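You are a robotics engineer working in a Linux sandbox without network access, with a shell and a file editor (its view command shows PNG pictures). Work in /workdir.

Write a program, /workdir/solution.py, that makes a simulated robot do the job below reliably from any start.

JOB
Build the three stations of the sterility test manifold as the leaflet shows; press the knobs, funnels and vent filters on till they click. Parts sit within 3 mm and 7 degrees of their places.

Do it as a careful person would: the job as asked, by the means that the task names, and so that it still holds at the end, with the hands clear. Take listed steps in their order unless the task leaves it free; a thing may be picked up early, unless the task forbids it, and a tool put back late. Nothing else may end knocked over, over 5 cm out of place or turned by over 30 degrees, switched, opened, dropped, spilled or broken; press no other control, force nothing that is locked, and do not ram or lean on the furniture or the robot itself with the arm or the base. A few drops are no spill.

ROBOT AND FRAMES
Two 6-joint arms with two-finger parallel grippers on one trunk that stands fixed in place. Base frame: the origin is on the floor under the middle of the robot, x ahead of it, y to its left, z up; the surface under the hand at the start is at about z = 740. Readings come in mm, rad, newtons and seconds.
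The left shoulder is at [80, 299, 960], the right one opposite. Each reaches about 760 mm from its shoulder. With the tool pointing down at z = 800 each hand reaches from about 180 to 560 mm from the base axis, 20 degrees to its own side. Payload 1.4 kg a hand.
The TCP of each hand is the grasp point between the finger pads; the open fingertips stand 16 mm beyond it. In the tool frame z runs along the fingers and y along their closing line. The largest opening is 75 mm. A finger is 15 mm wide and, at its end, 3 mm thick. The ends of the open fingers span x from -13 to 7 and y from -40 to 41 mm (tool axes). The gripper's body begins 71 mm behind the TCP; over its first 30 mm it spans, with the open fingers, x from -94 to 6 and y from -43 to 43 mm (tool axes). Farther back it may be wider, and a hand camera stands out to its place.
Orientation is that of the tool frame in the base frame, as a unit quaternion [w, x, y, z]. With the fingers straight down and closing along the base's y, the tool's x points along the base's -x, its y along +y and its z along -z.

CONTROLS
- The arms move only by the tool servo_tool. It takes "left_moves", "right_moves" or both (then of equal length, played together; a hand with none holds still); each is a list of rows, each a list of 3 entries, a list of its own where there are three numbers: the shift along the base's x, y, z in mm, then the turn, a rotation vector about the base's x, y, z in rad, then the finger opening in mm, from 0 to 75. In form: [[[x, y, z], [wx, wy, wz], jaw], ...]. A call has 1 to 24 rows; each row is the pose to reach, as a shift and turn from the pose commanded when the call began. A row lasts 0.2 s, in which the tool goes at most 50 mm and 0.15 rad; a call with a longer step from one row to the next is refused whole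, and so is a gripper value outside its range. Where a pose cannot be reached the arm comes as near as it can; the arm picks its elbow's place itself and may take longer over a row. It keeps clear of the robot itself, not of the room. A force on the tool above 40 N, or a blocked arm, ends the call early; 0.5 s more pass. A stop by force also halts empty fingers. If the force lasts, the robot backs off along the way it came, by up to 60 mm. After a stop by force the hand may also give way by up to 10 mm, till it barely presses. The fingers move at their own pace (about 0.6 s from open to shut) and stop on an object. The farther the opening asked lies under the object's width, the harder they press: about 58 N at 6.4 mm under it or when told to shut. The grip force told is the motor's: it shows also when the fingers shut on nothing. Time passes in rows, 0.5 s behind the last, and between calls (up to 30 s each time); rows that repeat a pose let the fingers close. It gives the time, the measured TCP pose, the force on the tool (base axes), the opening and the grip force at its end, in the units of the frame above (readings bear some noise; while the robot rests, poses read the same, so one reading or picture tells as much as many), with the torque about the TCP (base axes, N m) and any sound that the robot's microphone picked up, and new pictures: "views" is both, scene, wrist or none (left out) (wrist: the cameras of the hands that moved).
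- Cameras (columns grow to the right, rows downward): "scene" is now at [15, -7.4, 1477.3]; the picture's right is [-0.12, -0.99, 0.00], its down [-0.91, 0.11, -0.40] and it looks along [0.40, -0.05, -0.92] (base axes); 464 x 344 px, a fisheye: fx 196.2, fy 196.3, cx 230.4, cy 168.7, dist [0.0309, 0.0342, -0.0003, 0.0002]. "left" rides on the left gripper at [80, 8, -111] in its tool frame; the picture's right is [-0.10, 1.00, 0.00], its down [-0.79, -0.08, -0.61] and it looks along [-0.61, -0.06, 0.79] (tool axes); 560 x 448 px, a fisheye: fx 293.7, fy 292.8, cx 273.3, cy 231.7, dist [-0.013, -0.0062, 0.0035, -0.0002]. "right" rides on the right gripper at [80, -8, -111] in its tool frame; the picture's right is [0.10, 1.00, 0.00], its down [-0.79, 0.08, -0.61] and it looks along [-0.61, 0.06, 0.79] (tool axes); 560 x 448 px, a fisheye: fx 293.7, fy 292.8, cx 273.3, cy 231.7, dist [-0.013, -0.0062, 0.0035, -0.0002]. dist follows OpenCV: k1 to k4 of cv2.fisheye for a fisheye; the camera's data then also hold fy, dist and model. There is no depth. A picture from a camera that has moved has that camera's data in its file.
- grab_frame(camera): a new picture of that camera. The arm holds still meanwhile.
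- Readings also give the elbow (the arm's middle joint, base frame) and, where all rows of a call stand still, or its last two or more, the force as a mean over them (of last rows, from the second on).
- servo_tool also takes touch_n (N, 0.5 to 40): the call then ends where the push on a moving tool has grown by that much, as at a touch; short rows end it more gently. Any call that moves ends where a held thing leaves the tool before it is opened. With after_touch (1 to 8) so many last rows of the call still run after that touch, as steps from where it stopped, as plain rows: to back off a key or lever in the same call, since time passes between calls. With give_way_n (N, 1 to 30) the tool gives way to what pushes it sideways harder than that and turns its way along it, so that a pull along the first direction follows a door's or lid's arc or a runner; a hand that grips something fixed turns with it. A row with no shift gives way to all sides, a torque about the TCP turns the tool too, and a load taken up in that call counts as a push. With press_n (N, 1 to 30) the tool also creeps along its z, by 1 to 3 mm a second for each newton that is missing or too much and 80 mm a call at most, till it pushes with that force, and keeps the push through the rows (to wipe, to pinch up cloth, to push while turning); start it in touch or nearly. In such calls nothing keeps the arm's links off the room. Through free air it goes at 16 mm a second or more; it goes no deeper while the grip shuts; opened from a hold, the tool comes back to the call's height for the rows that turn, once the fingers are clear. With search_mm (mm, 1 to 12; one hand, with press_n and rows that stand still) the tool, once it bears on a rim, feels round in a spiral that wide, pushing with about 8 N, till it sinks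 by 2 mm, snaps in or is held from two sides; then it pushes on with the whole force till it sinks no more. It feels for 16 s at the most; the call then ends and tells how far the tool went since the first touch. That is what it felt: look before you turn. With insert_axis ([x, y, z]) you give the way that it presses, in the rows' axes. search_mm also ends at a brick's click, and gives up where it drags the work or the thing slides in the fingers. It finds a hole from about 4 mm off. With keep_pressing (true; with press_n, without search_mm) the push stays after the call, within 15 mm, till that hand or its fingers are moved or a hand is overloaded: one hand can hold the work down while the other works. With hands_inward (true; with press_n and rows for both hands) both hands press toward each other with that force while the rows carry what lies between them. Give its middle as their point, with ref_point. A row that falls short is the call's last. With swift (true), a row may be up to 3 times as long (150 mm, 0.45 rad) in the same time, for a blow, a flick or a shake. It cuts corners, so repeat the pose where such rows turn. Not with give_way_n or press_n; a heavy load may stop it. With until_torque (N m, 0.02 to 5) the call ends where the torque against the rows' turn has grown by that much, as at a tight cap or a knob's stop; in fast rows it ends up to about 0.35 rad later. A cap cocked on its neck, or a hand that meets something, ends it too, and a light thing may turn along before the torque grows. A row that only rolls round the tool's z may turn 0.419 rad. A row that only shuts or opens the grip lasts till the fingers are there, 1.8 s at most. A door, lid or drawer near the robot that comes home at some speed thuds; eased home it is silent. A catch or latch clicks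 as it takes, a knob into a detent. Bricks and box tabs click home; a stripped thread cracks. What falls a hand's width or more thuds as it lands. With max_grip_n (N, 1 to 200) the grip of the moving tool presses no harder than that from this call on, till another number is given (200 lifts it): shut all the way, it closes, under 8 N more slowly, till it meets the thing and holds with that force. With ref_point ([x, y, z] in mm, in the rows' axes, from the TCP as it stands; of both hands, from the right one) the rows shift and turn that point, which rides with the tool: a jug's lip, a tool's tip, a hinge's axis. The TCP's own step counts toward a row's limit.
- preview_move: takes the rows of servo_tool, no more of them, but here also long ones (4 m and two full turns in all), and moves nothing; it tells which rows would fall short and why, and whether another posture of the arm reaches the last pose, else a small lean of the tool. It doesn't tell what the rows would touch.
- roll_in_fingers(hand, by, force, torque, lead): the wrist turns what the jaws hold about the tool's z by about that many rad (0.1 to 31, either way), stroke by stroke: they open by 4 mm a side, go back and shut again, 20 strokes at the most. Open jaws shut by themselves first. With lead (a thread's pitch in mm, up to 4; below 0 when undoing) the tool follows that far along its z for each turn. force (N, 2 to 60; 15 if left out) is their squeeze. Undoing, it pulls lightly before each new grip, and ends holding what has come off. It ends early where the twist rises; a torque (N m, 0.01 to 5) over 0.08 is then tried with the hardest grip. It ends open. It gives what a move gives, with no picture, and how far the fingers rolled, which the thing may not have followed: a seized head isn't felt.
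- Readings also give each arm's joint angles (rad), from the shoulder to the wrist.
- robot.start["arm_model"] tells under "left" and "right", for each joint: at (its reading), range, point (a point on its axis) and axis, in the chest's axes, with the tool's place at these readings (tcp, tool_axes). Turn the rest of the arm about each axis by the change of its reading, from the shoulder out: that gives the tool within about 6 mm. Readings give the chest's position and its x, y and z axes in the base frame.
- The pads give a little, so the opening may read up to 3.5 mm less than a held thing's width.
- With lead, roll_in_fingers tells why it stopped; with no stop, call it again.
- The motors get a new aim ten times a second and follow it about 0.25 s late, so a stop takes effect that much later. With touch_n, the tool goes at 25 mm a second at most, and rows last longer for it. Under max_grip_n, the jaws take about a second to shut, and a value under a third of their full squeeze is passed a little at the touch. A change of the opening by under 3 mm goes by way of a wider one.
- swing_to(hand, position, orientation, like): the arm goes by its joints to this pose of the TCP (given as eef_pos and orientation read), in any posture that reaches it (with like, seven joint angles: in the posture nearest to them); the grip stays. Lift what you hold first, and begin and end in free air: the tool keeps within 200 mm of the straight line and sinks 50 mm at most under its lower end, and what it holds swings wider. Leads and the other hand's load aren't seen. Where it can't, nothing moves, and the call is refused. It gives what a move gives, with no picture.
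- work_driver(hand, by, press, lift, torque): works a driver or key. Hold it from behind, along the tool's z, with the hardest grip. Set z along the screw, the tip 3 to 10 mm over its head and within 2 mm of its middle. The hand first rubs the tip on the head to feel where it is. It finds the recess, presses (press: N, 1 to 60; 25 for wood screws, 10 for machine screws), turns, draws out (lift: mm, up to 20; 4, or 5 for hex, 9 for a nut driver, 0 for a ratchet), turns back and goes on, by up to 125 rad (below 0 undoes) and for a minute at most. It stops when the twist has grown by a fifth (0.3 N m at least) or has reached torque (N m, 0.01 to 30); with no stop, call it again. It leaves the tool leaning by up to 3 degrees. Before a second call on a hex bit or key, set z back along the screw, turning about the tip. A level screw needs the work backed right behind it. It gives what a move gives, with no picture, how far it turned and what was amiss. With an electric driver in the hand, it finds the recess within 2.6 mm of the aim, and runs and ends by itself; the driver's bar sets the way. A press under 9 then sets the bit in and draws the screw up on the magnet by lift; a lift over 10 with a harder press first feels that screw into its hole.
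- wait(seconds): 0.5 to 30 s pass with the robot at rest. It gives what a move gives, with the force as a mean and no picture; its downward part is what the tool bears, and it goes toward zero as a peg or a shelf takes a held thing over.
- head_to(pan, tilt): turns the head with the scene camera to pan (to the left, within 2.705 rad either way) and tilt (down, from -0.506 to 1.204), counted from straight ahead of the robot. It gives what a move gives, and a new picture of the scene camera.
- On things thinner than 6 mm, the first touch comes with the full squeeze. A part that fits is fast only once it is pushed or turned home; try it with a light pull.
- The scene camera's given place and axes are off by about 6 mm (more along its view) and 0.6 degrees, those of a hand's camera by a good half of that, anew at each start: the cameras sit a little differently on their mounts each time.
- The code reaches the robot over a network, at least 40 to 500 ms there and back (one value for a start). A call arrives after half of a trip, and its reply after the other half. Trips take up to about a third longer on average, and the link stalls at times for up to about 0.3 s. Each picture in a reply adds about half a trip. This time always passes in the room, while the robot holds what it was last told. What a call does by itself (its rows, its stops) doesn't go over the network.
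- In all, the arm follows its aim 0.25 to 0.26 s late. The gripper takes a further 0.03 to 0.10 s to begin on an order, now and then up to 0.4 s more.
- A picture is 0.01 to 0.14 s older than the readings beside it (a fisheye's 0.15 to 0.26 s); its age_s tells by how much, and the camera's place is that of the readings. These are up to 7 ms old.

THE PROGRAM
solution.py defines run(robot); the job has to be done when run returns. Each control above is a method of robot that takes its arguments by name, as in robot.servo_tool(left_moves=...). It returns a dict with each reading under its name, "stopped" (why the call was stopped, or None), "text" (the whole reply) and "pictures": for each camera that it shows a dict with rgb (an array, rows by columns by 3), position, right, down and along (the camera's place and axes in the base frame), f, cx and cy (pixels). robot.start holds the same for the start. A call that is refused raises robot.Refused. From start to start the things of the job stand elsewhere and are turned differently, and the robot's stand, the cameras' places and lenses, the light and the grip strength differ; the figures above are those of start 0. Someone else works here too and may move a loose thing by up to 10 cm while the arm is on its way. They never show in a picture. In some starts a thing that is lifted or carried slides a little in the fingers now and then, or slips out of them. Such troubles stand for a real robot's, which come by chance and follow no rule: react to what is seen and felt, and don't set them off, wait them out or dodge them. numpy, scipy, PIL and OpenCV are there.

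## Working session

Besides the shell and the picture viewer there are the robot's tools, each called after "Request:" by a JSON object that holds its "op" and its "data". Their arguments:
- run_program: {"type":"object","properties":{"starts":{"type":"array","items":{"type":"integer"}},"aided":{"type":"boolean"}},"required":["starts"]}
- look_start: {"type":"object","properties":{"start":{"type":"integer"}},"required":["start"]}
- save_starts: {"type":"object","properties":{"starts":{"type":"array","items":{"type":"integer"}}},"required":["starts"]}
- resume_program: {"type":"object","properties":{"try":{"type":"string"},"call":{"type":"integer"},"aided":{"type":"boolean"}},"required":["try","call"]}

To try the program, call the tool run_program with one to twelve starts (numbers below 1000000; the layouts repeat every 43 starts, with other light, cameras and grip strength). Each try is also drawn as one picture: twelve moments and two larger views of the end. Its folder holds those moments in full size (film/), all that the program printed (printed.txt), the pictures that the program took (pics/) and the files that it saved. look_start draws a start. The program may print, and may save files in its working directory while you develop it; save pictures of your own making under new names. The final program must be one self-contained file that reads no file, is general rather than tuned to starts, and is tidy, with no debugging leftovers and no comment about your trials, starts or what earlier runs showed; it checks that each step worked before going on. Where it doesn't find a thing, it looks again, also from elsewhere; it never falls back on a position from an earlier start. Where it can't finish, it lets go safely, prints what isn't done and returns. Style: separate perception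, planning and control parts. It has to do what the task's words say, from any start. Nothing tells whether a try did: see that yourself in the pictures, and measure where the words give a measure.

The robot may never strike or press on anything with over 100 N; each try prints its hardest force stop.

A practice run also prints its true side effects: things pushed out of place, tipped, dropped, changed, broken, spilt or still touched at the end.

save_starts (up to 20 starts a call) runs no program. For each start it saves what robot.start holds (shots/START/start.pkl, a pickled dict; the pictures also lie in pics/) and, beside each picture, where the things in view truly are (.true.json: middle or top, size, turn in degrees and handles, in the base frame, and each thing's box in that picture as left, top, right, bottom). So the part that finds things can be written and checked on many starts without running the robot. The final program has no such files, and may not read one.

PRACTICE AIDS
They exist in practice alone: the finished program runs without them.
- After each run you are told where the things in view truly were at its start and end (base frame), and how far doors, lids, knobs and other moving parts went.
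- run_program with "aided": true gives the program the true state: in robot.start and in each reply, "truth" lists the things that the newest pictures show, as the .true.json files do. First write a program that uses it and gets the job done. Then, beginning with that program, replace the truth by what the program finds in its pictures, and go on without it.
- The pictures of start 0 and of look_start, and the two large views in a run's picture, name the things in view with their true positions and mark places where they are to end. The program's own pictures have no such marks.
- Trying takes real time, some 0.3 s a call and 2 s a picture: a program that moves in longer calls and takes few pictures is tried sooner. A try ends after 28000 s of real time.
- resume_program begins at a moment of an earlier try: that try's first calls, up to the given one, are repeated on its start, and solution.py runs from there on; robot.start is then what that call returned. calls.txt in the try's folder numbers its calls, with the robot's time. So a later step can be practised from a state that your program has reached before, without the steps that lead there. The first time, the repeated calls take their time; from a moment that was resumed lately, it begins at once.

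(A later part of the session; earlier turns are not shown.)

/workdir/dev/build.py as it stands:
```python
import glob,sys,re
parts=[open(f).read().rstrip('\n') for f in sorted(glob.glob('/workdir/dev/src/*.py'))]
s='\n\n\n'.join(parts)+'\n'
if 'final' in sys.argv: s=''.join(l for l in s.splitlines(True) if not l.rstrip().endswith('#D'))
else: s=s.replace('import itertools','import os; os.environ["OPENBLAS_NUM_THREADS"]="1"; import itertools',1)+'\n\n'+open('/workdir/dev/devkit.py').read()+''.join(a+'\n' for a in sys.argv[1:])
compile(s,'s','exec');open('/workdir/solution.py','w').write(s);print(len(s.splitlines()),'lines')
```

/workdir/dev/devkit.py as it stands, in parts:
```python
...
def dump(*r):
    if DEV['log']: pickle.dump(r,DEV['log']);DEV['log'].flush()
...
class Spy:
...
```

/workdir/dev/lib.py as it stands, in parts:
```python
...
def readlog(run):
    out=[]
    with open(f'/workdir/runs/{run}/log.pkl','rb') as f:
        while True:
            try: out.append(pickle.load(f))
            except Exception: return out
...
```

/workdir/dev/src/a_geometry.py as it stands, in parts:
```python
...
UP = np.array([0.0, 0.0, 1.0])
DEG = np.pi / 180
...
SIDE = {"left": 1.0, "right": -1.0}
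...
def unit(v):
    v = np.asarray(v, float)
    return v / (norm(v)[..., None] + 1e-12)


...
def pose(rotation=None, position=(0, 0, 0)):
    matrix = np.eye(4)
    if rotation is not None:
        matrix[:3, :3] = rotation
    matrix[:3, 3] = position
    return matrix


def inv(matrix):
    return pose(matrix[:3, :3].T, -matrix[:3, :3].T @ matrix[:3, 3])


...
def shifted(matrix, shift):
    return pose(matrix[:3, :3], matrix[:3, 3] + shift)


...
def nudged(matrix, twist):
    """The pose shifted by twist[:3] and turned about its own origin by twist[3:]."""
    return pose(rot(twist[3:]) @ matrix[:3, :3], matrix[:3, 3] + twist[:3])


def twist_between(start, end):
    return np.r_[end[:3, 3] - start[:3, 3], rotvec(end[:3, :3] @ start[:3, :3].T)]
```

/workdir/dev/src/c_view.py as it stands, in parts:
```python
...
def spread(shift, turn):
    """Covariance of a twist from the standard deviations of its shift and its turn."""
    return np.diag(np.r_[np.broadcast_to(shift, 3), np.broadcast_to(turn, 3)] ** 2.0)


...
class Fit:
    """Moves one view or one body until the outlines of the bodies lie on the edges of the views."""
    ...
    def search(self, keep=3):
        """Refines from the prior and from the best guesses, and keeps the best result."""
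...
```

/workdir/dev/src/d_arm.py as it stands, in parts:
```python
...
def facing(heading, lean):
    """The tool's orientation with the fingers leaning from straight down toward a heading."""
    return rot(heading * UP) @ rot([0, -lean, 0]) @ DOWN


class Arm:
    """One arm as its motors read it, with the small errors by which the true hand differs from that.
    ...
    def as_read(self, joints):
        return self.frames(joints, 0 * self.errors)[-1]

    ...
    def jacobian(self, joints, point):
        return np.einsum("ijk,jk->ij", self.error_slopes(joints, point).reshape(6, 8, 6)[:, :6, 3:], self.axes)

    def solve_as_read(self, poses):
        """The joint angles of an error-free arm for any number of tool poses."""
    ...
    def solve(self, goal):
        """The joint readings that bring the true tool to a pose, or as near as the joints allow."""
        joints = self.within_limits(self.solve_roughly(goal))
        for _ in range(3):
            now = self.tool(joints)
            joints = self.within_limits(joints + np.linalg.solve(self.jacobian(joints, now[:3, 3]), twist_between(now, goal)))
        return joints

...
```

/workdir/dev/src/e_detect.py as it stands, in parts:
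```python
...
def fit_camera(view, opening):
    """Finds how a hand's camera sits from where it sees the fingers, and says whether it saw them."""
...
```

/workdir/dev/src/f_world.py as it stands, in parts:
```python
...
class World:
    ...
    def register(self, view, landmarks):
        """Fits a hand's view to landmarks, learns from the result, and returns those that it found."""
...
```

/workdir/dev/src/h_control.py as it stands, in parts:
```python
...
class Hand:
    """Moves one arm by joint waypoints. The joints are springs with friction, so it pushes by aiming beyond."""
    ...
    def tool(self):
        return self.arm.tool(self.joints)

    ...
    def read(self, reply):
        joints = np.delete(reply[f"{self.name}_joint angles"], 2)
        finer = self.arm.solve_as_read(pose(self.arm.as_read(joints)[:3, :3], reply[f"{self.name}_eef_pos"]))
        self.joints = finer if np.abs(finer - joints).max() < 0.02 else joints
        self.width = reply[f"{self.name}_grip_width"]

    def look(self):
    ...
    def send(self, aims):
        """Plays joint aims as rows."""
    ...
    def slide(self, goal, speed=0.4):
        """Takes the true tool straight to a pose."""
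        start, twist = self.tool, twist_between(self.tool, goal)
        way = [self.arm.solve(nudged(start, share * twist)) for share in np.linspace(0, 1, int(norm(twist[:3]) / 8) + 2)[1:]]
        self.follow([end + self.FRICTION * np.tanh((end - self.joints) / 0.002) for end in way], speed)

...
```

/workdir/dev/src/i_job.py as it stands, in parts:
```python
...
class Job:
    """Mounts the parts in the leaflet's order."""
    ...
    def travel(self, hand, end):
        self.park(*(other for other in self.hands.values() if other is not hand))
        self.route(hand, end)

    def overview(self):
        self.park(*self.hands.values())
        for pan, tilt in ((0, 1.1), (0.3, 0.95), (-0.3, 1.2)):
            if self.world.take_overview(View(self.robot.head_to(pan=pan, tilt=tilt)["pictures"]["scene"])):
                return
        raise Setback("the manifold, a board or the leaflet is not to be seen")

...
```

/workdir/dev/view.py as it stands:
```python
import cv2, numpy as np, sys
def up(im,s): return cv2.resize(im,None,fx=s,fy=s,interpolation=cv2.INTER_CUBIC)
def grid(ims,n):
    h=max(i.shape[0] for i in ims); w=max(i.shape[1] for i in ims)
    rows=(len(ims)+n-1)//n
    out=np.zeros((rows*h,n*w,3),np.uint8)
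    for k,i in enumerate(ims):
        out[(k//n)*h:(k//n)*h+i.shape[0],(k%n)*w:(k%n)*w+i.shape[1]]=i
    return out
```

Request:
{"op": "run_program", "data": {"starts": [0,4,12,16]}}

```text
start 0: the program ran to its end; ended at 792 s after 485 calls; force stops 0; side effects: none; picture: runs/011_start0/film.png
truly, at the start (base frame, mm): filter manifold middle [462.0, 12.0, 766.0], turned 81.0 degrees; filter base middle [289.0, 250.0, 764.0], turned 24.0 degrees; membrane disc middle [330.0, 122.0, 747.0], turned -177.0 degrees; funnel lid middle [256.0, -85.0, 752.0], turned 94.0 degrees; filter base middle [250.0, 398.0, 758.0], turned -163.0 degrees; membrane disc middle [551.0, 263.0, 750.0], turned -40.0 degrees; funnel lid middle [588.0, -279.0, 752.0], turned 76.0 degrees; filter base middle [527.0, 191.0, 765.0], turned -84.0 degrees; membrane disc middle [587.0, 337.0, 747.0], turned 16.0 degrees; funnel lid middle [328.0, -232.0, 758.0], turned -134.0 degrees; valve knob middle [355.0, 337.0, 761.0], turned -54.0 degrees; filter funnel middle [402.0, -413.0, 778.0], turned 78.0 degrees; vent filter middle [271.0, -402.0, 752.0], turned -69.0 degrees; valve knob middle [334.0, -56.0, 755.0], turned -35.0 degrees; filter funnel middle [472.0, -321.0, 780.0], turned 95.0 degrees; vent filter middle [245.0, 7.0, 752.0], turned -57.0 degrees
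truly, at the end (base frame, mm): filter manifold middle [462.0, 12.0, 766.0], turned 81.0 degrees; filter base middle [452.0, 14.0, 791.0], turned -47.0 degrees; funnel lid middle [466.0, 96.0, 875.0], turned 129.0 degrees; filter base middle [439.0, -70.0, 791.0], turned 76.0 degrees; funnel lid middle [452.0, 13.0, 875.0], turned 113.0 degrees; filter base middle [465.0, 97.0, 791.0], turned -96.0 degrees; funnel lid middle [439.0, -70.0, 875.0], turned -133.0 degrees; valve knob middle [510.0, 4.0, 787.0], turned -66.0 degrees; filter funnel middle [452.0, 14.0, 835.0], turned 162.0 degrees; vent filter middle [439.0, -70.0, 891.0], turned -68.0 degrees; valve knob middle [496.0, -80.0, 787.0], turned -48.0 degrees; filter funnel middle [439.0, -70.0, 835.0], turned 119.0 degrees; vent filter middle [466.0, 96.0, 891.0], turned -10.0 degrees; filter funnel middle [465.0, 97.0, 835.0], turned -124.0 degrees; vent filter middle [452.0, 13.0, 891.0], turned -8.0 degrees; filter base board middle [410.0, 280.0, 753.0], turned -90.0 degrees
no vent filter can be taken as things stand

start 4: the program ran to its end; ended at 601 s after 394 calls; force stops 0; side effects: test membrane2 is still touched; picture: runs/011_start4/film.png
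truly, at the start (base frame, mm): filter manifold middle [401.0, -41.0, 766.0], turned -94.0 degrees; filter base middle [503.0, 449.0, 758.0], turned -80.0 degrees; membrane disc middle [335.0, 199.0, 753.0], turned -92.0 degrees; funnel lid middle [369.0, -526.0, 752.0], turned -152.0 degrees; filter base middle [515.0, 274.0, 764.0], turned -73.0 degrees; membrane disc middle [430.0, 399.0, 747.0], turned -160.0 degrees; funnel lid middle [275.0, -111.0, 752.0], turned -168.0 degrees; filter base middle [256.0, 141.0, 758.0], turned -88.0 degrees; membrane disc middle [241.0, 265.0, 747.0], turned 162.0 degrees; funnel lid middle [530.0, -311.0, 758.0], turned -90.0 degrees; valve knob middle [620.0, 204.0, 752.0], turned 86.0 degrees; filter funnel middle [244.0, -230.0, 774.0], turned 64.0 degrees; vent filter middle [388.0, -282.0, 758.0], turned -114.0 degrees; valve knob middle [286.0, 9.0, 755.0], turned -11.0 degrees; filter funnel middle [263.0, -317.0, 777.0], turned 163.0 degrees; vent filter middle [387.0, -200.0, 751.0], turned 100.0 degrees
truly, at the end (base frame, mm): filter manifold middle [401.0, -41.0, 766.0], turned -94.0 degrees; filter base middle [406.0, -126.0, 791.0], turned -161.0 degrees; membrane disc middle [411.0, -40.0, 811.0], turned -79.0 degrees; funnel lid middle [369.0, -526.0, 752.0], turned -152.0 degrees; filter base middle [416.0, 44.0, 791.0], turned -37.0 degrees; membrane disc middle [415.0, 43.0, 811.0], turned 131.0 degrees; funnel lid middle [275.0, -111.0, 752.0], turned -168.0 degrees; filter base middle [411.0, -41.0, 791.0], turned -124.0 degrees; membrane disc middle [276.0, -527.0, 967.0], turned 29.0 degrees; funnel lid middle [530.0, -311.0, 758.0], turned -90.0 degrees; valve knob middle [358.0, 47.0, 787.0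], turned -86.0 degrees; filter funnel middle [244.0, -230.0, 774.0], turned 64.0 degrees; vent filter middle [388.0, -282.0, 758.0], turned -114.0 degrees; valve knob middle [347.0, -122.0, 787.0], turned -22.0 degrees; filter funnel middle [263.0, -317.0, 777.0], turned 163.0 degrees; vent filter middle [387.0, -200.0, 751.0], turned 100.0 degrees
things have moved round the valve knob
the filter base does not sit right
the membrane disc does not go home
the membrane disc does not go home
the membrane disc does not go home
found no place to leave the membrane disc
found no place to leave the membrane disc
found no place to leave the membrane disc
found no place to leave the membrane disc
found no place to leave the membrane disc
found no place to leave the membrane disc
found no place to leave the membrane disc
found no place to leave the membrane disc
not done: the membrane disc of station 3
not done: the filter funnel of station 1
not done: the filter funnel of station 2
not done: the filter funnel of station 3
not done: the funnel lid of station 1
not done: the funnel lid of station 2
not done: the funnel lid of station 3
not done: the vent filter of station 1
not done: the vent filter of station 2
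not done: the vent filter of station 3

start 12: the program ran to its end; ended at 1510 s after 886 calls; force stops 0; side effects: none; picture: runs/011_start12/film.png
truly, at the start (base frame, mm): filter manifold middle [480.0, 0.0, 766.0], turned -90.0 degrees; filter base middle [425.0, 483.0, 758.0], turned 5.0 degrees; membrane disc middle [347.0, 393.0, 753.0], turned 47.0 degrees; funnel lid middle [604.0, -329.0, 756.0], turned 179.0 degrees; filter base middle [454.0, 181.0, 764.0], turned 71.0 degrees; membrane disc middle [613.0, 356.0, 747.0], turned -58.0 degrees; funnel lid middle [336.0, -275.0, 758.0], turned -131.0 degrees; filter base middle [583.0, 218.0, 764.0], turned 115.0 degrees; membrane disc middle [674.0, 435.0, 747.0], turned 8.0 degrees; funnel lid middle [505.0, -488.0, 752.0], turned 110.0 degrees; valve knob middle [276.0, 199.0, 755.0], turned 81.0 degrees; filter funnel middle [590.0, -43.0, 774.0], turned 83.0 degrees; vent filter middle [314.0, 88.0, 752.0], turned 81.0 degrees; valve knob middle [439.0, 269.0, 761.0], turned 169.0 degrees; filter funnel middle [630.0, -470.0, 774.0], turned 28.0 degrees; vent filter middle [335.0, -44.0, 752.0], turned -72.0 degrees
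truly, at the end (base frame, mm): filter manifold middle [480.0, 0.0, 766.0], turned -90.0 degrees; filter base middle [490.0, 85.0, 791.0], turned -44.0 degrees; membrane disc middle [490.0, 84.0, 811.0], turned 35.0 degrees; funnel lid middle [604.0, -330.0, 756.0], turned -180.0 degrees; filter base middle [490.0, 0.0, 791.0], turned 60.0 degrees; membrane disc middle [491.0, -85.0, 811.0], turned -154.0 degrees; funnel lid middle [490.0, -85.0, 875.0], turned -118.0 degrees; filter base middle [490.0, -85.0, 791.0], turned 79.0 degrees; membrane disc middle [491.0, 0.0, 811.0], turned -41.0 degrees; funnel lid middle [491.0, 1.0, 875.0], turned 171.0 degrees; valve knob middle [432.0, -85.0, 787.0], turned 147.0 degrees; filter funnel middle [490.0, 85.0, 835.0], turned 84.0 degrees; valve knob middle [432.0, 85.0, 787.0], turned 145.0 degrees; filter funnel middle [490.0, 0.0, 835.0], turned 88.0 degrees; vent filter middle [335.0, -44.0, 752.0], turned -72.0 degrees; valve knob middle [432.0, 0.0, 787.0], turned 97.0 degrees
things have moved round the valve knob
things have moved round the valve knob
things have moved round the valve knob
things have moved round the valve knob
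things have moved round the valve knob
the valve knob does not go home
the valve knob does not go home
the valve knob does not go home
the membrane disc does not go home
the membrane disc does not go home
the membrane disc does not go home
the membrane disc does not go home
not done: the funnel lid of station 1
not done: the vent filter of station 1
not done: the vent filter of station 2
not done: the vent filter of station 3

start 16: the program ran to its end; ended at 798 s after 470 calls; force stops 0; side effects: test membrane2 is still touched; picture: runs/011_start16/film.png
truly, at the start (base frame, mm): filter manifold middle [406.0, -50.0, 766.0], turned -13.0 degrees; filter base middle [357.0, 357.0, 764.0], turned -162.0 degrees; membrane disc middle [478.0, 456.0, 747.0], turned 150.0 degrees; funnel lid middle [324.0, -407.0, 756.0], turned -49.0 degrees; filter base middle [363.0, 251.0, 764.0], turned -163.0 degrees; membrane disc middle [358.0, 441.0, 747.0], turned -62.0 degrees; funnel lid middle [420.0, -502.0, 752.0], turned 36.0 degrees; filter base middle [613.0, 229.0, 757.0], turned -18.0 degrees; membrane disc middle [650.0, 390.0, 747.0], turned -81.0 degrees; funnel lid middle [319.0, -288.0, 756.0], turned -63.0 degrees; valve knob middle [375.0, 78.0, 752.0], turned -180.0 degrees; filter funnel middle [545.0, -195.0, 780.0], turned -90.0 degrees; vent filter middle [395.0, -341.0, 758.0], turned 11.0 degrees; valve knob middle [283.0, 183.0, 755.0], turned 7.0 degrees; filter funnel middle [631.0, -348.0, 774.0], turned -36.0 degrees; vent filter middle [369.0, -203.0, 757.0], turned 8.0 degrees
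truly, at the end (base frame, mm): filter manifold middle [406.0, -50.0, 766.0], turned -13.0 degrees; filter base middle [325.0, -21.0, 791.0], turned 126.0 degrees; membrane disc middle [324.0, -22.0, 811.0], turned 90.0 degrees; funnel lid middle [324.0, -407.0, 756.0], turned -49.0 degrees; filter base middle [408.0, -40.0, 791.0], turned 126.0 degrees; membrane disc middle [407.0, -40.0, 811.0], turned -133.0 degrees; funnel lid middle [420.0, -502.0, 752.0], turned 36.0 degrees; filter base middle [491.0, -60.0, 791.0], turned -73.0 degrees; membrane disc middle [276.0, 535.0, 966.0], turned -43.0 degrees; funnel lid middle [319.0, -288.0, 756.0], turned -63.0 degrees; valve knob middle [395.0, -97.0, 787.0], turned -15.0 degrees; filter funnel middle [545.0, -195.0, 780.0], turned -90.0 degrees; vent filter middle [395.0, -341.0, 758.0], turned 11.0 degrees; valve knob middle [478.0, -116.0, 787.0], turned -39.0 degrees; filter funnel middle [631.0, -348.0, 774.0], turned -36.0 degrees; vent filter middle [369.0, -203.0, 757.0], turned 8.0 degrees
the valve knob does not go home
things have moved round the valve knob
the valve knob was not gripped
the membrane disc does not go home
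the membrane disc does not go home
the membrane disc does not go home
found no place to leave the membrane disc
found no place to leave the membrane disc
found no place to leave the membrane disc
found no place to leave the membrane disc
found no place to leave the membrane disc
found no place to leave the membrane disc
found no place to leave the membrane disc
found no place to leave the membrane disc
not done: the membrane disc of station 3
not done: the filter funnel of station 1
not done: the filter funnel of station 2
not done: the filter funnel of station 3
not done: the funnel lid of station 1
not done: the funnel lid of station 2
not done: the funnel lid of station 3
not done: the vent filter of station 1
not done: the vent filter of station 2
not done: the vent filter of station 3
```

```bash
cd /workdir/dev && wc -l src/*.py && grep -v -e register -e "held pic" -e refit -e fingers -e EXTRA -e pressed -e closed -e replan ../runs/011_start4/dbg.txt | cut -c1-150 | sed 's/  */ /g' | head -120
```

```text
   87 src/a_geometry.py
  227 src/b_shapes.py
  262 src/c_view.py
  100 src/d_arm.py
  167 src/e_detect.py
  155 src/f_world.py
  211 src/g_plan.py
  109 src/h_control.py
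  259 src/i_job.py
 1577 total
[3 8s] overview [(0.54, array([410.68, -40.73, 737.43])), (0.59, array([421.31, 227.51, 735.06])), (0.58, array([ 422.84, -328.5 , 736.98])), (0.76, 
[30 66s] found filter base ['[515. 274. 770.] t1 s0.60 e10.3', '[256. 141. 764.] t1 s0.58 e8.1', '[503. 448. 764.] t2 s0.54 e7.8']
[30 66s] found membrane disc ['[335. 199. 754.] t1 s0.60 e7.8', '[430. 398. 747.] t2 s0.55 e7.5', '[241. 265. 747.] t1 s0.61 e7.4']
[30 66s] found vent filter ['[ 387. -282. 760.] t0 s0.64 e11.2', '[ 258. -460. 754.] t2 s0.60 e6.6', '[ 387. -200. 752.] t145 s0.52 e5.7']
[30 66s] found filter funnel ['[ 262. -317. 777.] t8 s0.63 e11.2', '[ 242. -230. 774.] t1 s0.64 e10.2', '[ 589. -437. 775.] t0 s0.59 e9.0']
[30 66s] found funnel lid ['[ 529. -311. 758.] t1 s0.67 e12.6', '[ 367. -526. 751.] t1 s0.64 e9.3', '[ 274. -110. 752.] t1 s0.57 e7.9']
[30 66s] found valve knob ['[286. 9. 763.] t1 s0.66 e9.4', '[559. 60. 763.] t2 s0.61 e5.1', '[615. 203. 750.] t46 s0.51 e4.6']
[30 66s] ===== fetch valve knob 0.7 right [285.74 9.11 740.53] [0.97 0.67 1.75 0.53 1.59 0.11]
[36 103s] take miss [ 0.52 -0.07 -0.87]
[38 106s] ===== deliver 0.6 85.0 [ 346.42 -122.02 770.5 ] [ 0.59 0.43 2.01 0.49 1.56 -0.06] slant 8
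[42 110s] stage1 off [-0.02 1.96 -0. ] tilt 0.5
[44 112s] stage2 off [-0.65 0.91 -0.47] tilt 0.3
[45 114s] entered [-0.57 -0.16 9.49] of 15.0 force [-0.1 0.4 -0.2]
[46 115s] slid [-0.35 -0.46 0.88] force [ 0.2 0.5 -2.3]
[51 120s] CHECK valve knob home True clicked True
[51 120s] ===== fetch valve knob 1.1 left [558.78 60.97 740.11] [0.47 1.08 1.01 0.63 1.63 0.05]
[54 131s] found valve knob ['[623. 86. 755.] t67 s0.60 e4.6']
[54 131s] SETBACK things have moved round the valve knob
[54 131s] ===== fetch valve knob 4.0 left [629.78 196.23 734.46] [ 0.15 1. 1.27 0.32 1.45 -0.22]
[56 134s] found valve knob ['[613. 203. 753.] t92 s0.62 e4.8']
[62 144s] take miss [-0.52 -0.22 -0.1 ]
[64 147s] ===== deliver 5.6 -85.0 [357.27 47.14 770.5 ] [ 1.15 0.92 1.66 0.82 2.46 -1.18] slant 52
[70 161s] stage1 off [-0.58 0.29 -2.52] tilt 0.4
[72 163s] stage2 off [ 0.23 0.24 -1.23] tilt 0.8
[73 165s] entered [-0.79 0.14 11.36] of 15.0 force [-0.3 -0.5 0.1]
[74 166s] slid [ 0.12 0.81 -0.61] force [-0.5 -0.5 -0.1]
[79 172s] CHECK valve knob home False clicked True
[79 172s] ===== fetch valve knob 5.3 left [642.14 94.9 745.7 ] [0.5 1.17 0.99 0.42 2.18 0.77]
[86 186s] take miss [-1.25 -0.39 0.24]
[88 189s] ===== deliver 1.6 0.0 [351.4 -37.56 770.5 ] [ 1.11 0.93 1.28 1. 1.97 -1.28] slant 23
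[94 203s] stage1 off [-1.44 0.99 -1.76] tilt 0.7
[96 204s] stage2 off [ 1.09 1.34 -0.51] tilt 0.5
[97 207s] entered [-0.72 -0.13 10.91] of 15.0 force [-0.6 -0.4 0.2]
[98 208s] slid [-0.03 -0.89 -1.07] force [-0.3 0.1 -1.1]
[103 214s] CHECK valve knob home True clicked True
[103 214s] ===== fetch filter base 0.3 left [502.55 447.35 739.57] [-0.33 0.85 1.43 0.59 1.6 0.1 ]
[110 227s] take miss [-0.09 0.15 0.62]
[112 230s] ===== deliver 0.2 -85.0 [414.47 43.43 772. ] [0.64 0.67 1.61 0.56 1.58 0.03] slant 15
[116 237s] stage1 off [-1.98 -0.89 -0.93] tilt 0.1
[118 239s] stage2 off [0.21 0.91 0.25] tilt 0.2
[119 241s] entered [ 0.71 -0.48 14.37] of 20.0 force [ 0. -0.2 -0.9]
[120 243s] slid [ 0.88 -0.46 -1.73] force [ 0.1 -0.3 -1.8]
[125 248s] CHECK filter base home False clicked False
[125 248s] SETBACK the filter base does not sit right
[125 248s] ===== fetch filter base 0.4 right [416.32 41.42 769.79] [ 0.8 0.88 1.23 0.69 1.58 -0.06]
[133 265s] take miss [-0.36 1.25 0.08]
[135 268s] ===== deliver 0.2 85.0 [ 404.33 -126.05 772. ] [0.5 0.48 1.93 0.4 1.6 0.09] slant 15
[139 273s] stage1 off [-0.35 2.02 -1.1 ] tilt 0.2
[141 275s] stage2 off [-0.77 -0.42 0.44] tilt 0.1
[142 277s] entered [ 0.12 0.61 15.54] of 20.0 force [ 0.1 0.6 -0.6]
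[143 279s] slid [ 0.69 -0.6 -1.05] force [ 0.3 0.3 -1.2]
[148 284s] CHECK filter base home True clicked False
[148 284s] ===== fetch filter base 0.6 right [255.78 140.72 739.22] [ 1.19 0.91 1.29 0.62 1.55 -0.08]
[154 292s] take miss [-0.99 -1.2 0.8 ]
[156 295s] ===== deliver 0.2 0.0 [410.21 -41.23 772. ] [0.67 0.65 1.62 0.54 1.58 0.02] slant 14
[160 301s] stage1 off [-2.16 1. -1.67] tilt 0.4
[162 303s] stage2 off [0.88 0.13 0.47] tilt 0.3
[163 305s] entered [ 0.19 0.03 15.48] of 20.0 force [ 0.1 0.2 -0.5]
[164 307s] slid [ 0.21 -0. -0.6 ] force [ 0.3 0.2 -0.9]
[169 312s] CHECK filter base home True clicked False
[169 312s] ===== fetch filter base 0.9 left [514.51 274.1 745.8 ] [ 0.06 0.84 1.4 0.79 1.36 -1.17]
[177 328s] take miss [-1.33 0.24 0.55]
[179 332s] ===== deliver 0.2 -85.0 [415.4 43.26 772. ] [0.64 0.68 1.6 0.56 1.58 0.03] slant 15
[183 338s] stage1 off [-1.04 -1.28 -3.7 ] tilt 0.2
[185 339s] stage2 off [ 0.78 -0.76 2.38] tilt 0.2
[186 342s] entered [-0.24 0.41 15.95] of 20.0 force [ 0.2 -0. -0.2]
[187 343s] slid [ 0.48 1.17 -1.39] force [ 0.1 -0.2 -0.1]
[192 348s] CHECK filter base home True clicked False
[192 348s] ===== fetch membrane disc 1.7 left [430.21 398.22 740.47] [-0.29 0.71 1.73 0.58 1.62 0.35]
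[198 359s] take miss [-0.87 0.5 -0.28]
[200 362s] ===== deliver 1.0 -85.0 [415.43 43.48 804.5 ] [0.64 0.75 1.38 0.83 1.58 0.03] slant 8
[204 369s] stage1 off [-0.85 1.53 -1.34] tilt 0.9
[206 371s] stage2 off [ 0.85 -1.5 1.29] tilt 1.0
[207 374s] entered [-0.6 -0.02 1.6 ] of 4.0 force [ 0.1 -0.1 -2.7]
[208 375s] slid [-0.44 -0.17 1.38] force [ 0.3 -0.1 -4.1]
[213 379s] CHECK membrane disc home True clicked False
[213 379s] ===== fetch membrane disc 1.9 left [334.92 199.09 746.76] [ 0.36 0.34 2.33 0.24 1.42 -0.65]
[219 387s] take miss [-0.32 0.47 -1.2 ]
[221 390s] ===== deliver 1.2 0.0 [410.35 -41.96 804.5 ] [ 0.79 0.86 1.2 0.79 1.56 -0.03] slant 15
[225 396s] stage1 off [ 0.19 -0.92 0.62] tilt 0.2
[227 398s] stage2 off [-1.06 0.46 -2.19] tilt 3.3
[232 403s] stage1 off [-0.98 -0.29 -1.58] tilt 0.5
[234 405s] stage2 off [3.39 2.03 8.08] tilt 0.6
[239 410s] stage1 off [-1.13 0.96 -1.24] tilt 0.5
[241 412s] stage2 off [-0.22 2.38 1.26] tilt 1.1
[246 417s] stage1 off [-1.84 3.12 -1.82] tilt 0.6
[248 419s] stage2 off [ 0.38 -0.26 2.58] tilt 0.4
[249 422s] entered [-0.09 -0.5 1.99] of 4.0 force [ 0.4 -0.5 -2.3]
[250 423s] NUDGED [-0.34 -0.37 1.57]
[252 424s] ON RIM? [-0.89 -0.61 1.65]
[253 426s] slid [-0.53 -1.37 1.33] force [ 0.3 -0.3 -2.7]
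[258 431s] CHECK membrane disc home True clicked False
[258 431s] ===== fetch membrane disc 2.9 right [240.8 265.34 740.25] [ 1.28 1.17 0.88 0.49 1.49 -0.18]
[267 451s] take miss [ 1.26 -1.16 -4.03]
[269 454s] ===== deliver 2.3 85.0 [ 404.81 -127.01 804.5 ] [0.5 0.27 2.2 0.08 1.61 0.06] slant 29
[274 462s] stage1 off [-0.16 3.63 0.88] tilt 0.2
[276 464s] stage2 off [-0.73 -2.14 -0.96] tilt 0.6
[277 466s] entered [ 1.28 -1.94 3.71] of 4.0 force [ 1.7 0.6 -4.1]
[278 468s] NUDGED [ 0.69 -2.87 3.62]
[280 469s] ON RIM? [ 0.43 -1.59 2.88]
[285 474s] stage1 off [-0.76 0.19 -0.83] tilt 0.7
[287 476s] stage2 off [-0.06 2.72 -0.05] tilt 0.7
[292 481s] stage1 off [-1.97 4.07 -1.94] tilt 1.0
[294 483s] stage2 off [ 0.66 -2.24 0.43] tilt 1.0
[295 485s] entered [ 1.57 -1.29 3.35] of 4.0 force [ 1.3 0.7 -3.2]
[296 486s] NUDGED [ 0.87 -1.67 3.01]
[298 487s] ON RIM? [-0.04 -1.41 3.2 ]
[303 492s] stage1 off [-0.55 0.79 -0.1 ] tilt 0.5
[305 494s] stage2 off [-0.26 3.32 0.39] tilt 0.7
[308 497s] SETBACK the membrane disc does not go home
[308 497s] ===== deliver 2.8 85.0 [ 404.77 -126.53 804.5 ] [0.49 0.3 2.15 0.15 1.59 0.05] slant 27
[312 501s] stage1 off [-1.95 1.86 -0.25] tilt 1.0
[314 503s] stage2 off [-0.95 -0.69 -1.42] tilt 1.1
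[315 505s] entered [1.99 0.37 3.87] of 4.0 force [ 1.5 1.2 -4.1]
[316 506s] NUDGED [1.21 1.15 3.89]
[318 507s] ON RIM? [1.56 0.11 4.58]
[323 512s] stage1 off [-1.65 2.74 0.14] tilt 1.1
[325 514s] stage2 off [0.68 0.1 0. ] tilt 1.6
[326 517s] entered [ 0.86 -1.34 3.19] of 4.0 force [ 1.9 1.5 -5.7]
[327 518s] NUDGED [ 0.62 -1.16 2.91]
```

```bash
cd /workdir/dev && cat > c4.py <<'E'
exec(open('lib.py').read())
np.set_printoptions(precision=1,suppress=True,linewidth=220,formatter={'float':'{:5.1f}'.format})
L=readlog(sys.argv[1]);A={n:Arm(n) for n in SIDE};n=0
for r,q in zip(L,L[1:]):
    if r[0]=='call': n=r[1];rep=r[4]
    if r[0]=='move' and q[0]=='moved' and int(sys.argv[2])<=n<=int(sys.argv[3]):
        _,h,j0,a0,aims,who=r;j1=q[1];a=A[h];p=lambda j:a.as_read(j)[:3,3]
        rr=unit((p(j1)-a.links[0])*[1,1,0]);M=np.array([rr,np.cross(a.side*UP,rr),UP])
        print(f'{n:3} {who:6}{len(aims):2} da',1e3*(aims[-1]-a0),'off',1e3*(aims[-1]-j1),'dA',M@(p(aims[-1])-p(a0)),'off',M@(p(aims[-1])-p(j1)))
E
python3 c4.py 011_start4 223 300
```

```text
224 slide  5 da [ 16.0  67.6  -7.2 -21.3   4.6  15.5] off [  1.1   7.0   0.7  -2.2   2.8  -2.1] dA [  0.3  -7.8 -29.4] off [ -0.4  -0.0  -3.4]
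226 creep  4 da [  3.2   9.8  30.8 -40.6   0.0   0.0] off [  2.6   8.2  -5.5   1.7   3.1  -2.9] dA [ -0.2  -1.6 -12.1] off [  0.1  -0.6  -2.4]
228 slide  3 da [ -2.8 -18.8  -6.6  12.8  -3.2   2.6] off [  1.2   0.4 -20.1  13.5   1.8  -0.8] dA [  1.1   0.7  10.4] off [  2.5  -0.2   4.9]
229 slide  3 da [-14.5 -25.0 -38.3  61.3  -6.9 -12.8] off [ -5.9   2.4 -23.8  11.3  -5.0  -6.2] dA [ -1.5   6.5  20.9] off [  3.5   2.3   5.1]
231 slide  3 da [  5.2 -48.8 134.9 -133.6   6.2   7.4] off [ -3.4 -10.8   4.2  -4.1  -1.0  -3.5] dA [ -0.5  -1.9 -10.7] off [  1.0   1.6   4.0]
233 creep  4 da [  4.4  14.6  14.0 -28.7   0.0   0.0] off [ -0.5   5.0   5.3  -3.0  -0.9  -3.0] dA [  1.2  -2.2  -9.9] off [ -1.4   0.2  -3.8]
235 slide  3 da [  0.2 -15.7 -17.5  17.7   0.8   2.7] off [ -0.1  -7.8  -0.1   0.6  -0.0  -0.1] dA [  2.6  -0.1  11.7] off [  0.7   0.0   3.7]
236 slide  3 da [-13.4 -16.4 -60.0  75.5  -6.1 -13.5] off [ -5.5  -8.2 -12.2   9.2  -4.5  -5.6] dA [  0.2   6.2  22.2] off [  1.8   2.2   7.1]
238 slide  5 da [ 10.8  99.4 -61.5  42.7  -0.4  10.5] off [ -0.8  13.9 -24.0  18.6  -3.6  -3.2] dA [ -3.2  -5.8 -31.1] off [  0.7  -0.1  -0.5]
240 creep  4 da [  7.0  15.0  13.8 -28.8   0.0   0.0] off [  3.4   4.5  -4.3   2.2  -3.8  -1.9] dA [  1.3  -3.4 -10.3] off [  0.1  -2.2  -1.0]
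242 slide  3 da [ -3.6 -14.8  -8.1  12.3   3.7   1.7] off [  0.9  -0.4 -15.4   9.6   0.2   0.9] dA [  1.1   2.3   8.9] off [  2.1  -0.5   4.1]
243 slide  3 da [-14.2 -22.5 -45.8  66.3  -5.3 -14.4] off [ -4.5   0.6 -21.9  15.1  -5.1  -4.8] dA [ -1.1   6.7  21.7] off [  2.2   1.6   5.3]
245 slide  4 da [ 12.6  15.7  60.3 -67.2  12.5  12.8] off [  2.5   6.3  -4.0   1.3   0.2  -1.7] dA [ -1.9  -4.7 -22.3] off [  0.1  -1.1  -1.9]
247 creep  4 da [ 11.4  18.2   5.6 -23.8  -0.0  -0.0] off [  1.6  11.3  -5.3   1.6  -0.6  -4.0] dA [  2.0  -5.6  -9.6] off [ -0.3  -0.7  -4.0]
249 creep  7 da [  1.2   9.5  27.4 -36.9   0.0   0.0] off [  0.8  12.4   5.0 -11.7  -0.9  -6.9] dA [ -0.4  -0.6 -11.1] off [ -0.3  -0.2  -6.9]
250 press  3 da [ -0.5  10.8   7.9  15.9   0.3   7.0] off [  0.9  26.4   5.2  10.7   0.6   0.7] dA [ -7.8   0.0  -7.3] off [ -7.8  -0.4 -13.8]
251 insert 2 da [ -0.9 -26.4  -5.2 -10.7  -0.6  -0.7] off [  1.4  -0.5   6.2  -6.7  -0.9   0.4] dA [  7.8   0.3  13.8] off [ -0.1  -0.8  -1.3]
253 creep  2 da [  0.1   3.9   7.6 -11.5   0.0  -0.0] off [ -0.1   2.6  14.1 -16.7  -1.0  -0.2] dA [  0.0  -0.0  -3.6] off [ -0.5  -0.1  -4.6]
254 press  3 da [  0.4  20.6  -1.3  20.9   0.8   0.2] off [ -0.7  24.0   8.1   8.2  -0.5  -1.0] dA [ -7.6  -0.0  -9.6] off [ -7.7   0.3 -13.4]
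255 insert 2 da [  0.7 -24.0  -8.1  -8.2   0.5   1.0] off [  0.9   5.1  -6.9   6.8   0.2   0.8] dA [  7.7  -0.3  13.4] off [ -0.3  -0.4  -0.7]
256 release 2 da [  0.0   0.0   0.0   0.0   0.0   0.0] off [  1.1   4.6  -5.0   7.4   1.3   1.0] dA [  0.0   0.0   0.0] off [ -0.9  -0.4  -1.0]
257 slide  6 da [ -4.0 -44.5 -118.8 147.7  -2.1  -4.3] off [ -0.3  -6.7 -10.4   6.7  -0.9  -3.7] dA [  1.6   1.8  50.1] off [  1.6   0.2   5.9]
259 route 24 da [-1643.8 -495.9 397.4 375.5   5.6  49.3] off [ -6.9  -7.3   5.5   3.4  -3.2  -5.3] dA [350.2 494.2 100.8] off [ -2.2   1.9   1.2]
260 route  1 da [  0.0   0.0   0.0   0.0   0.0   0.0] off [ -7.5  -8.6   6.5   1.7  -2.2  -3.8] dA [  0.0   0.0   0.0] off [ -2.1   2.2   1.3]
261 route 24 da [1660.8 590.4 -461.7 -599.3 -59.8 -156.1] off [  1.1  26.1 -29.8  15.7  -2.1  -4.1] dA [584.8 -318.3 -118.7] off [  1.4  -0.8  -5.4]
262 route 13 da [476.0 166.6 -133.1 -169.5 -17.2 -42.9] off [ -1.6  13.6 -15.5   5.9  -2.6  -3.9] dA [115.6 -254.7 -34.2] off [  0.8   0.7  -3.1]
264 slide  2 da [-10.7  51.1 -58.8  36.6 -31.1   0.5] off [ -6.1   5.6  -0.2   1.5  -5.1  -4.0] dA [ -0.6   1.3 -12.9] off [ -1.1   3.0  -3.3]
265 slide  4 da [  1.8  25.6  47.9 -70.6   2.5   1.6] off [ -3.8  24.9 -24.4  13.1  -2.3  -3.0] dA [ -0.6  -0.7 -24.9] off [ -0.5   2.1  -7.5]
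267 creep  4 da [ -5.3  25.6   5.9 -31.5  -0.0  -0.0] off [ -1.1   9.7  -7.5   1.6  -0.8  -0.7] dA [  0.9   3.2 -14.1] off [ -0.1   0.5  -3.3]
268 take   2 da [  0.0   0.0   0.0   0.0   0.0   0.0] off [ -1.7   6.7  -2.0  -0.9  -3.1   0.7] dA [  0.0   0.0   0.0] off [ -0.5   0.5  -3.2]
269 slide  5 da [ -1.0 -58.4 -53.5  99.7   1.4  -3.4] off [ -0.9 -10.0  -7.2   4.9   0.2  -0.8] dA [  1.3   1.0  43.3] off [  2.2   0.7   7.9]
270 route 24 da [-791.9 -977.7 1363.3 -387.0 135.0 216.9] off [  1.0  -7.3   3.8  -4.3   6.1  10.0] dA [-31.4 444.1  59.9] off [  0.3   0.2   1.9]
271 route  1 da [  0.0   0.0   0.0   0.0   0.0   0.0] off [  1.0  -7.3   3.4  -3.8   7.1  11.6] dA [  0.0   0.0   0.0] off [  0.3   0.3   2.0]
273 slide  5 da [ 12.5  85.1  16.2 -57.1 -13.2   4.8] off [  7.0   9.7   2.7  -5.0   1.2   8.0] dA [ -1.1  -7.2 -30.9] off [ -0.9  -2.8  -3.9]
275 creep  5 da [ 16.5  29.2  20.3 -49.5  -0.0   0.0] off [  2.1   5.8   1.7  -1.1  -1.0   2.6] dA [  0.3  -6.4 -12.3] off [ -1.1  -1.1  -2.5]
277 creep  5 da [ -3.6  20.7   9.0 -29.7  -0.0   0.0] off [ -1.7  19.3   2.9  -5.8   0.8   0.7] dA [  0.7   1.4  -7.6] off [ -2.3   0.8  -7.4]
278 press  3 da [  1.9  -1.7  11.0  36.6  -1.5  -0.8] off [  0.2  18.7  12.4  30.2   4.4  -0.4] dA [-12.4  -1.0  -5.5] off [-14.2   0.7 -12.8]
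279 insert 2 da [ -0.2 -18.7 -12.4 -30.2  -4.4   0.4] off [  0.7   2.4  -3.4   9.0  -0.7  -1.1] dA [ 14.2  -0.7  12.8] off [ -1.1  -0.4  -0.7]
281 slide  3 da [ -1.2 -19.1  -6.2   8.7   0.4   0.6] off [  3.0  -8.0  -0.7  -0.7   1.5   1.1] dA [  2.6   0.5   8.1] off [  1.4  -1.0   3.3]
282 slide  3 da [-21.7 -47.7 -41.6  90.4 -12.4 -18.4] off [ -0.4  -2.3  -7.0   1.9  -3.3  -3.9] dA [ -0.2   7.2  21.9] off [  2.3  -0.2   2.9]
284 slide  3 da [  3.3  43.1  12.7 -21.9  11.0   1.6] off [  3.1   5.7   2.0  -3.2   5.8   0.5] dA [ -4.1   0.5 -17.8] off [ -0.6  -0.3  -2.4]
286 creep  4 da [  7.2  26.9  15.0 -41.9   0.0   0.0] off [  5.4   9.5  -5.1   4.1   5.9   4.6] dA [  0.8  -2.8 -10.7] off [ -0.2  -1.3  -2.3]
288 slide  3 da [ -5.8 -25.8  -4.7  13.6  -6.1  -5.0] off [  0.0  -4.3  -7.6   4.4  -1.0   1.3] dA [  1.7   1.4   9.7] off [  2.3  -0.2   3.4]
289 slide  3 da [-18.7 -49.5 -36.6  85.3  -9.7 -18.7] off [ -1.2  -5.8  -6.8   2.3  -3.4   1.0] dA [ -1.1   6.5  21.7] off [  2.4  -0.2   4.0]
291 slide  4 da [ 16.1  52.3  19.0 -46.8   7.2  15.1] off [  8.2   7.3  -4.7   1.6   5.9  11.3] dA [ -1.5  -5.7 -20.9] off [  0.5  -2.7  -1.4]
293 creep  4 da [ 17.5  28.6   7.0 -35.6   0.0   0.0] off [  3.6   7.2  -4.4   4.4   2.4   1.1] dA [  2.2  -6.8  -9.5] off [ -0.2  -1.0  -1.7]
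295 creep  6 da [ -3.7  19.1  17.6 -36.7   0.0   0.0] off [  0.5  17.0   1.1  -3.9   2.7   1.6] dA [ -0.7   1.4  -9.0] off [ -1.7   0.2  -6.2]
296 press  3 da [ -0.2   0.7  12.7  33.5  -2.6  -1.7] off [  1.0  16.6  15.1  25.5   3.4  -1.2] dA [-12.8  -0.3  -6.4] off [-13.8   0.2 -12.3]
297 insert 2 da [ -1.0 -16.6 -15.1 -25.5  -3.4   1.2] off [ -1.8   2.2   1.0  -1.2  -1.9  -1.9] dA [ 13.8  -0.2  12.3] off [ -0.4   0.5  -1.0]
299 slide  3 da [  1.4 -18.7 -10.6  18.8   1.7   1.4] off [ -0.3  -5.5   0.2  -4.2  -0.1   1.7] dA [  2.0  -0.3   8.3] off [  1.5   0.0   2.3]
300 slide  3 da [-18.2 -48.6 -43.3  93.1 -10.4 -19.0] off [ -5.4  -1.7  -2.0  -3.5  -4.0  -9.1] dA [ -0.4   6.2  22.8] off [  1.7   1.8   1.6]
```

```bash
cd /workdir/dev && cat > c5.py <<'E'
exec(open('lib.py').read())
np.set_printoptions(precision=1,suppress=True,linewidth=220,formatter={'float':'{:5.1f}'.format})
L=readlog(sys.argv[1]);A={n:Arm(n) for n in SIDE};n=0
for r,q in zip(L,L[1:]):
    if r[0]=='call': n=r[1];rep=r[4]
    if r[0]=='move' and q[0]=='moved' and int(sys.argv[2])<=n<=int(sys.argv[3]):
        _,h,j0,a0,aims,who=r;j1=q[1];a=A[h];p=lambda j:a.as_read(j)[:3,3]
        raw=np.delete(rep[h+'_joint angles'],2)
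        w=np.r_[rep[h+'_ft_force'],1e3*np.array(rep[h+'_torque'])]
        tau=-a.jacobian(j1,p(j1)).T@w/Hand.STIFFNESS
        print(f'{n:3} {who:6}{len(aims):2} off',1e3*(aims[-1]-raw),'fine',1e3*(j1-raw),'byF',1e3*tau,'aimerr',twist_between(a.as_read(aims[-1]),a.as_read(j1+tau))*[1,1,1,1e3,1e3,1e3])
E
python3 c5.py 011_start4 223 267
```

```text
224 slide  5 off [  2.0   8.9  -2.9  -0.6   3.0  -1.3] fine [  0.8   1.9  -3.5   1.6   0.2   0.8] byF [  1.6   6.0   3.3  -1.2  -2.0  -1.6] aimerr [ -1.4  -0.1  -0.2  -1.4   5.2  -1.1]
226 creep  4 off [  2.1   9.7 -10.0   4.8   3.0  -3.3] fine [ -0.5   1.5  -4.6   3.1  -0.1  -0.5] byF [ -6.3 -14.3 -28.0 -176.6  19.6  -5.1] aimerr [ 41.9 -31.3  25.7 -146.3 -169.5  12.7]
228 slide  3 off [  1.3  -0.0 -18.7  12.5   1.8  -0.7] fine [  0.1  -0.4   1.4  -1.0   0.0   0.1] byF [  2.1   3.1  11.3  80.6  -8.1   6.7] aimerr [-20.0  16.6  -9.8  63.7  79.5   4.3]
229 slide  3 off [ -6.2   3.0 -26.0  12.9  -5.1  -6.5] fine [ -0.2   0.6  -2.2   1.6  -0.1  -0.2] byF [  4.2  -2.8  -0.2  11.8 -14.7   0.9] aimerr [ -9.2  -0.6  -3.9   5.5  21.5  -5.7]
231 slide  3 off [ -3.0  -8.8  -1.1  -0.7  -0.9  -3.1] fine [  0.4   1.9  -5.3   3.4   0.1   0.4] byF [  2.1   2.7  11.3  80.3  -2.9   1.1] aimerr [-19.4  14.8  -9.7  71.8  76.8  -1.5]
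233 creep  4 off [ -0.6   5.8   4.9  -3.4  -0.9  -3.1] fine [ -0.1   0.8  -0.4  -0.4  -0.0  -0.1] byF [  0.3   1.1   1.4   4.3   1.2   0.6] aimerr [ -0.2  -0.0   2.7   0.2  -1.0   3.3]
235 slide  3 off [ -0.3  -6.9  -0.6   0.3  -0.1  -0.4] fine [ -0.2   0.9  -0.6  -0.3  -0.1  -0.2] byF [  5.0  -4.2   5.0  59.2 -13.7   5.0] aimerr [-14.9   7.8  -4.7  37.3  57.9  -4.2]
236 slide  3 off [ -4.7  -7.3 -13.7   9.7  -4.2  -4.8] fine [  0.8   1.0  -1.5   0.5   0.3   0.8] byF [ -1.1 -16.8 -21.6 -106.3   1.0  -4.0] aimerr [ 21.0 -22.4  13.1 -89.8 -98.8  -0.8]
238 slide  5 off [ -0.9  12.2 -21.2  17.5  -3.6  -3.3] fine [ -0.2  -1.8   2.9  -1.1  -0.0  -0.1] byF [ -2.4  -0.4  -6.5 -54.9   4.6  -2.6] aimerr [ 11.8  -8.7   3.9 -43.8 -55.4   4.5]
240 creep  4 off [  4.1   4.2  -2.4   0.6  -3.6  -1.3] fine [  0.6  -0.3   1.9  -1.6   0.2   0.6] byF [  2.6  -7.1 -12.6 -76.8  -5.4  -2.1] aimerr [ 16.3 -16.1  10.2 -71.1 -69.0   0.2]
242 slide  3 off [  0.4  -0.6 -15.5  10.0   0.1   0.4] fine [ -0.5  -0.2  -0.1   0.4  -0.1  -0.5] byF [  1.2   5.7  14.1  95.4  -2.0   1.1] aimerr [-21.8  20.9 -10.6  84.0  87.6  -0.5]
243 slide  3 off [ -4.8  -2.1 -17.3  13.3  -5.2  -5.1] fine [ -0.3  -2.8   4.6  -1.8  -0.1  -0.2] byF [ -4.5  -1.1   4.5  45.9  11.9  -5.9] aimerr [ -8.4  12.1  -6.6  50.6  28.2   2.9]
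245 slide  4 off [  2.8   5.5  -3.9   2.0   0.3  -1.3] fine [  0.4  -0.8   0.1   0.7   0.1   0.3] byF [  0.1   9.3  11.5  54.7   0.9   2.2] aimerr [-11.9  13.3  -5.8  50.4  51.1   6.3]
247 creep  4 off [  1.2  12.7  -9.3   4.2  -0.7  -4.3] fine [ -0.3   1.4  -4.0   2.6  -0.1  -0.3] byF [ -1.6   2.7   0.9  -7.2   5.9   4.6] aimerr [  2.6   0.6   2.6  -5.1 -10.8  13.2]
249 creep  7 off [  1.5  15.2  -0.9  -8.7  -0.7  -6.3] fine [  0.7   2.8  -5.9   3.0   0.2   0.6] byF [  2.6  11.4   2.5 -32.4  -3.3   3.8] aimerr [  2.9  -5.5   1.5 -20.8 -13.2   7.9]
250 press  3 off [  0.9  26.0   7.0   9.3   0.6   0.7] fine [  0.0  -0.4   1.8  -1.4   0.0   0.0] byF [ -1.6  32.4  23.9  53.6   9.4   0.8] aimerr [-10.2  14.1  -7.4  54.2  41.4   4.3]
251 insert 2 off [  1.0  -0.4   3.8  -4.4  -1.0   0.0] fine [ -0.4   0.1  -2.4   2.3  -0.1  -0.3] byF [  1.7  -1.9  -6.7 -47.5  -2.9   3.6] aimerr [  9.3 -10.3   5.3 -41.2 -36.6   2.2]
253 creep  2 off [  0.1   3.5  11.4 -14.9  -1.0   0.0] fine [  0.2   0.9  -2.7   1.7   0.1   0.2] byF [  2.3  13.3   7.6   3.4  -3.5  -0.1] aimerr [ -4.2   2.0  -3.7  15.6  18.7  -2.9]
254 press  3 off [  0.5  24.1   8.2   8.0  -0.2   0.2] fine [  1.2   0.1   0.1  -0.2   0.3   1.2] byF [  4.6  26.2  19.6  46.0  -6.0   3.8] aimerr [-11.8   6.8  -4.0  32.4  40.7  -1.7]
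255 insert 2 off [  1.2   4.1  -2.9   3.8   0.3   1.2] fine [  0.4  -1.0   4.0  -3.0   0.1   0.4] byF [  0.6  -1.5  -4.2 -29.8   0.5  -2.4] aimerr [  6.5  -6.2   3.3 -28.0 -29.2  -2.8]
256 release 2 off [  1.2   5.1  -6.9   8.8   1.3   1.2] fine [  0.2   0.5  -1.9   1.4   0.0   0.2] byF [  1.5   7.1   9.8  49.9  -0.6  -0.7] aimerr [-10.9  10.5  -5.5  41.6  43.0  -2.5]
257 slide  6 off [  0.3  -5.4 -12.6   7.5  -0.8  -3.1] fine [  0.6   1.3  -2.2   0.9   0.2   0.6] byF [  1.7  -5.6  -3.4  -2.0  -5.3   1.4] aimerr [ -1.2  -1.5  -2.2  -4.4   3.6   1.6]
259 route 24 off [ -6.5  -6.2   4.8   3.1  -3.2  -4.8] fine [  0.5   1.1  -0.7  -0.3   0.0   0.5] byF [ -2.3   3.8  20.4 135.3  12.0  -0.8] aimerr [-23.2 -25.2   2.3 -108.5 115.6  -1.4]
260 route  1 off [ -8.5  -8.2   4.8   3.1  -2.2  -4.8] fine [ -1.0   0.4  -1.8   1.4   0.0  -1.0] byF [  2.1   4.2  10.2  53.9  -9.6   6.6] aimerr [ -5.1 -12.9  -1.7 -56.3  40.1   1.1]
261 route 24 off [  1.3  26.2 -30.9  16.7  -2.0  -3.9] fine [  0.2   0.1  -1.1   1.0   0.1   0.2] byF [  7.7  15.3  15.2  65.7 -16.5   2.1] aimerr [-20.1 -12.0 -11.3 -50.5  69.7   6.9]
262 route 13 off [ -2.7  14.8 -18.1   7.3  -3.2  -4.8] fine [ -1.1   1.2  -2.5   1.4  -0.6  -0.9] byF [ -5.5 -15.2 -20.8 -128.0  14.1  -9.7] aimerr [ 14.7  30.2  35.4 156.6 -64.2 -10.0]
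264 slide  2 off [ -6.4   5.9  -2.9   3.9  -5.3  -4.3] fine [ -0.3   0.2  -2.6   2.4  -0.2  -0.3] byF [-10.8 -18.7 -29.9 -205.9  24.5 -12.4] aimerr [ 23.8  48.7  51.5 242.1 -104.6 -17.7]
265 slide  4 off [ -4.7  24.5 -23.0  12.3  -2.7  -3.7] fine [ -0.9  -0.4   1.3  -0.8  -0.5  -0.7] byF [ -7.2   5.7   5.7  27.8  15.6  -4.4] aimerr [  2.4  -9.2  -0.4 -28.9  -7.7 -11.7]
267 creep  4 off [ -1.0  10.1  -7.1   0.8  -0.7  -0.7] fine [  0.1   0.4   0.4  -0.8   0.0   0.1] byF [ -6.7   5.2   3.1   7.3  13.0  -8.9] aimerr [  4.8  -4.9  -1.6 -15.3 -11.9  -6.1]
```

```bash
cd /workdir/dev && cat > exp1.py <<'E'
def run(robot):
    robot=Spy(robot);job=Job(robot);job.overview();w=job.world;h=job.hands['right'];a=h.arm
    c=w.manifold.place;r=unit((c-a.links[0])*[1,1,0]);t=np.cross(a.side*UP,r)
    P=pose(facing(np.arctan2(r[1],r[0]),15*DEG),c+110*UP)
    job.travel(h,a.solve(shifted(P,30*UP)));v=h.look();fit_camera(v,h.width);w.register(v,w.landmarks)
    h.slide(P)
    def step(tag,tw_,n):
        for k in range(n):
            h.send([a.solve_as_read(nudged(a.as_read(h.aim),tw_))]);dump('exp',tag,h.aim,h.joints,None)
    step('z',np.r_[-.7*UP,0,0,0],22);step('t',np.r_[.5*t,0,0,0],22);step('r',np.r_[.5*r,0,0,0],22);step('p',np.r_[0,0,0,np.cross(UP,r)*.003],16)
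    dice=np.random.default_rng(1)
    for mode in ('plain','dither','dither2'):
      for k in range(10):
        g=a.solve(shifted(P,dice.uniform(-3,3,3)))
        amp=np.array([9,14,10,-10,9,9])/1e3
        if mode=='plain': h.send([g,g])
        if mode=='dither': h.send([g+amp*(-1)**i*(1-i/12) for i in range(13)])
        if mode=='dither2': h.send([g+amp*(-1)**(i//2)*(1-(i//2)/8) for i in range(17)])
        v=h.look();Fit(v,spread(2,.5*DEG),[v],[w.manifold]).search();dump('exp',mode,h.aim,h.joints,twist_between(a.tool(h.joints),v.pose@inv(a.camera)))
E
python3 build.py "$(cat exp1.py)"
```

```text
1668 lines
```

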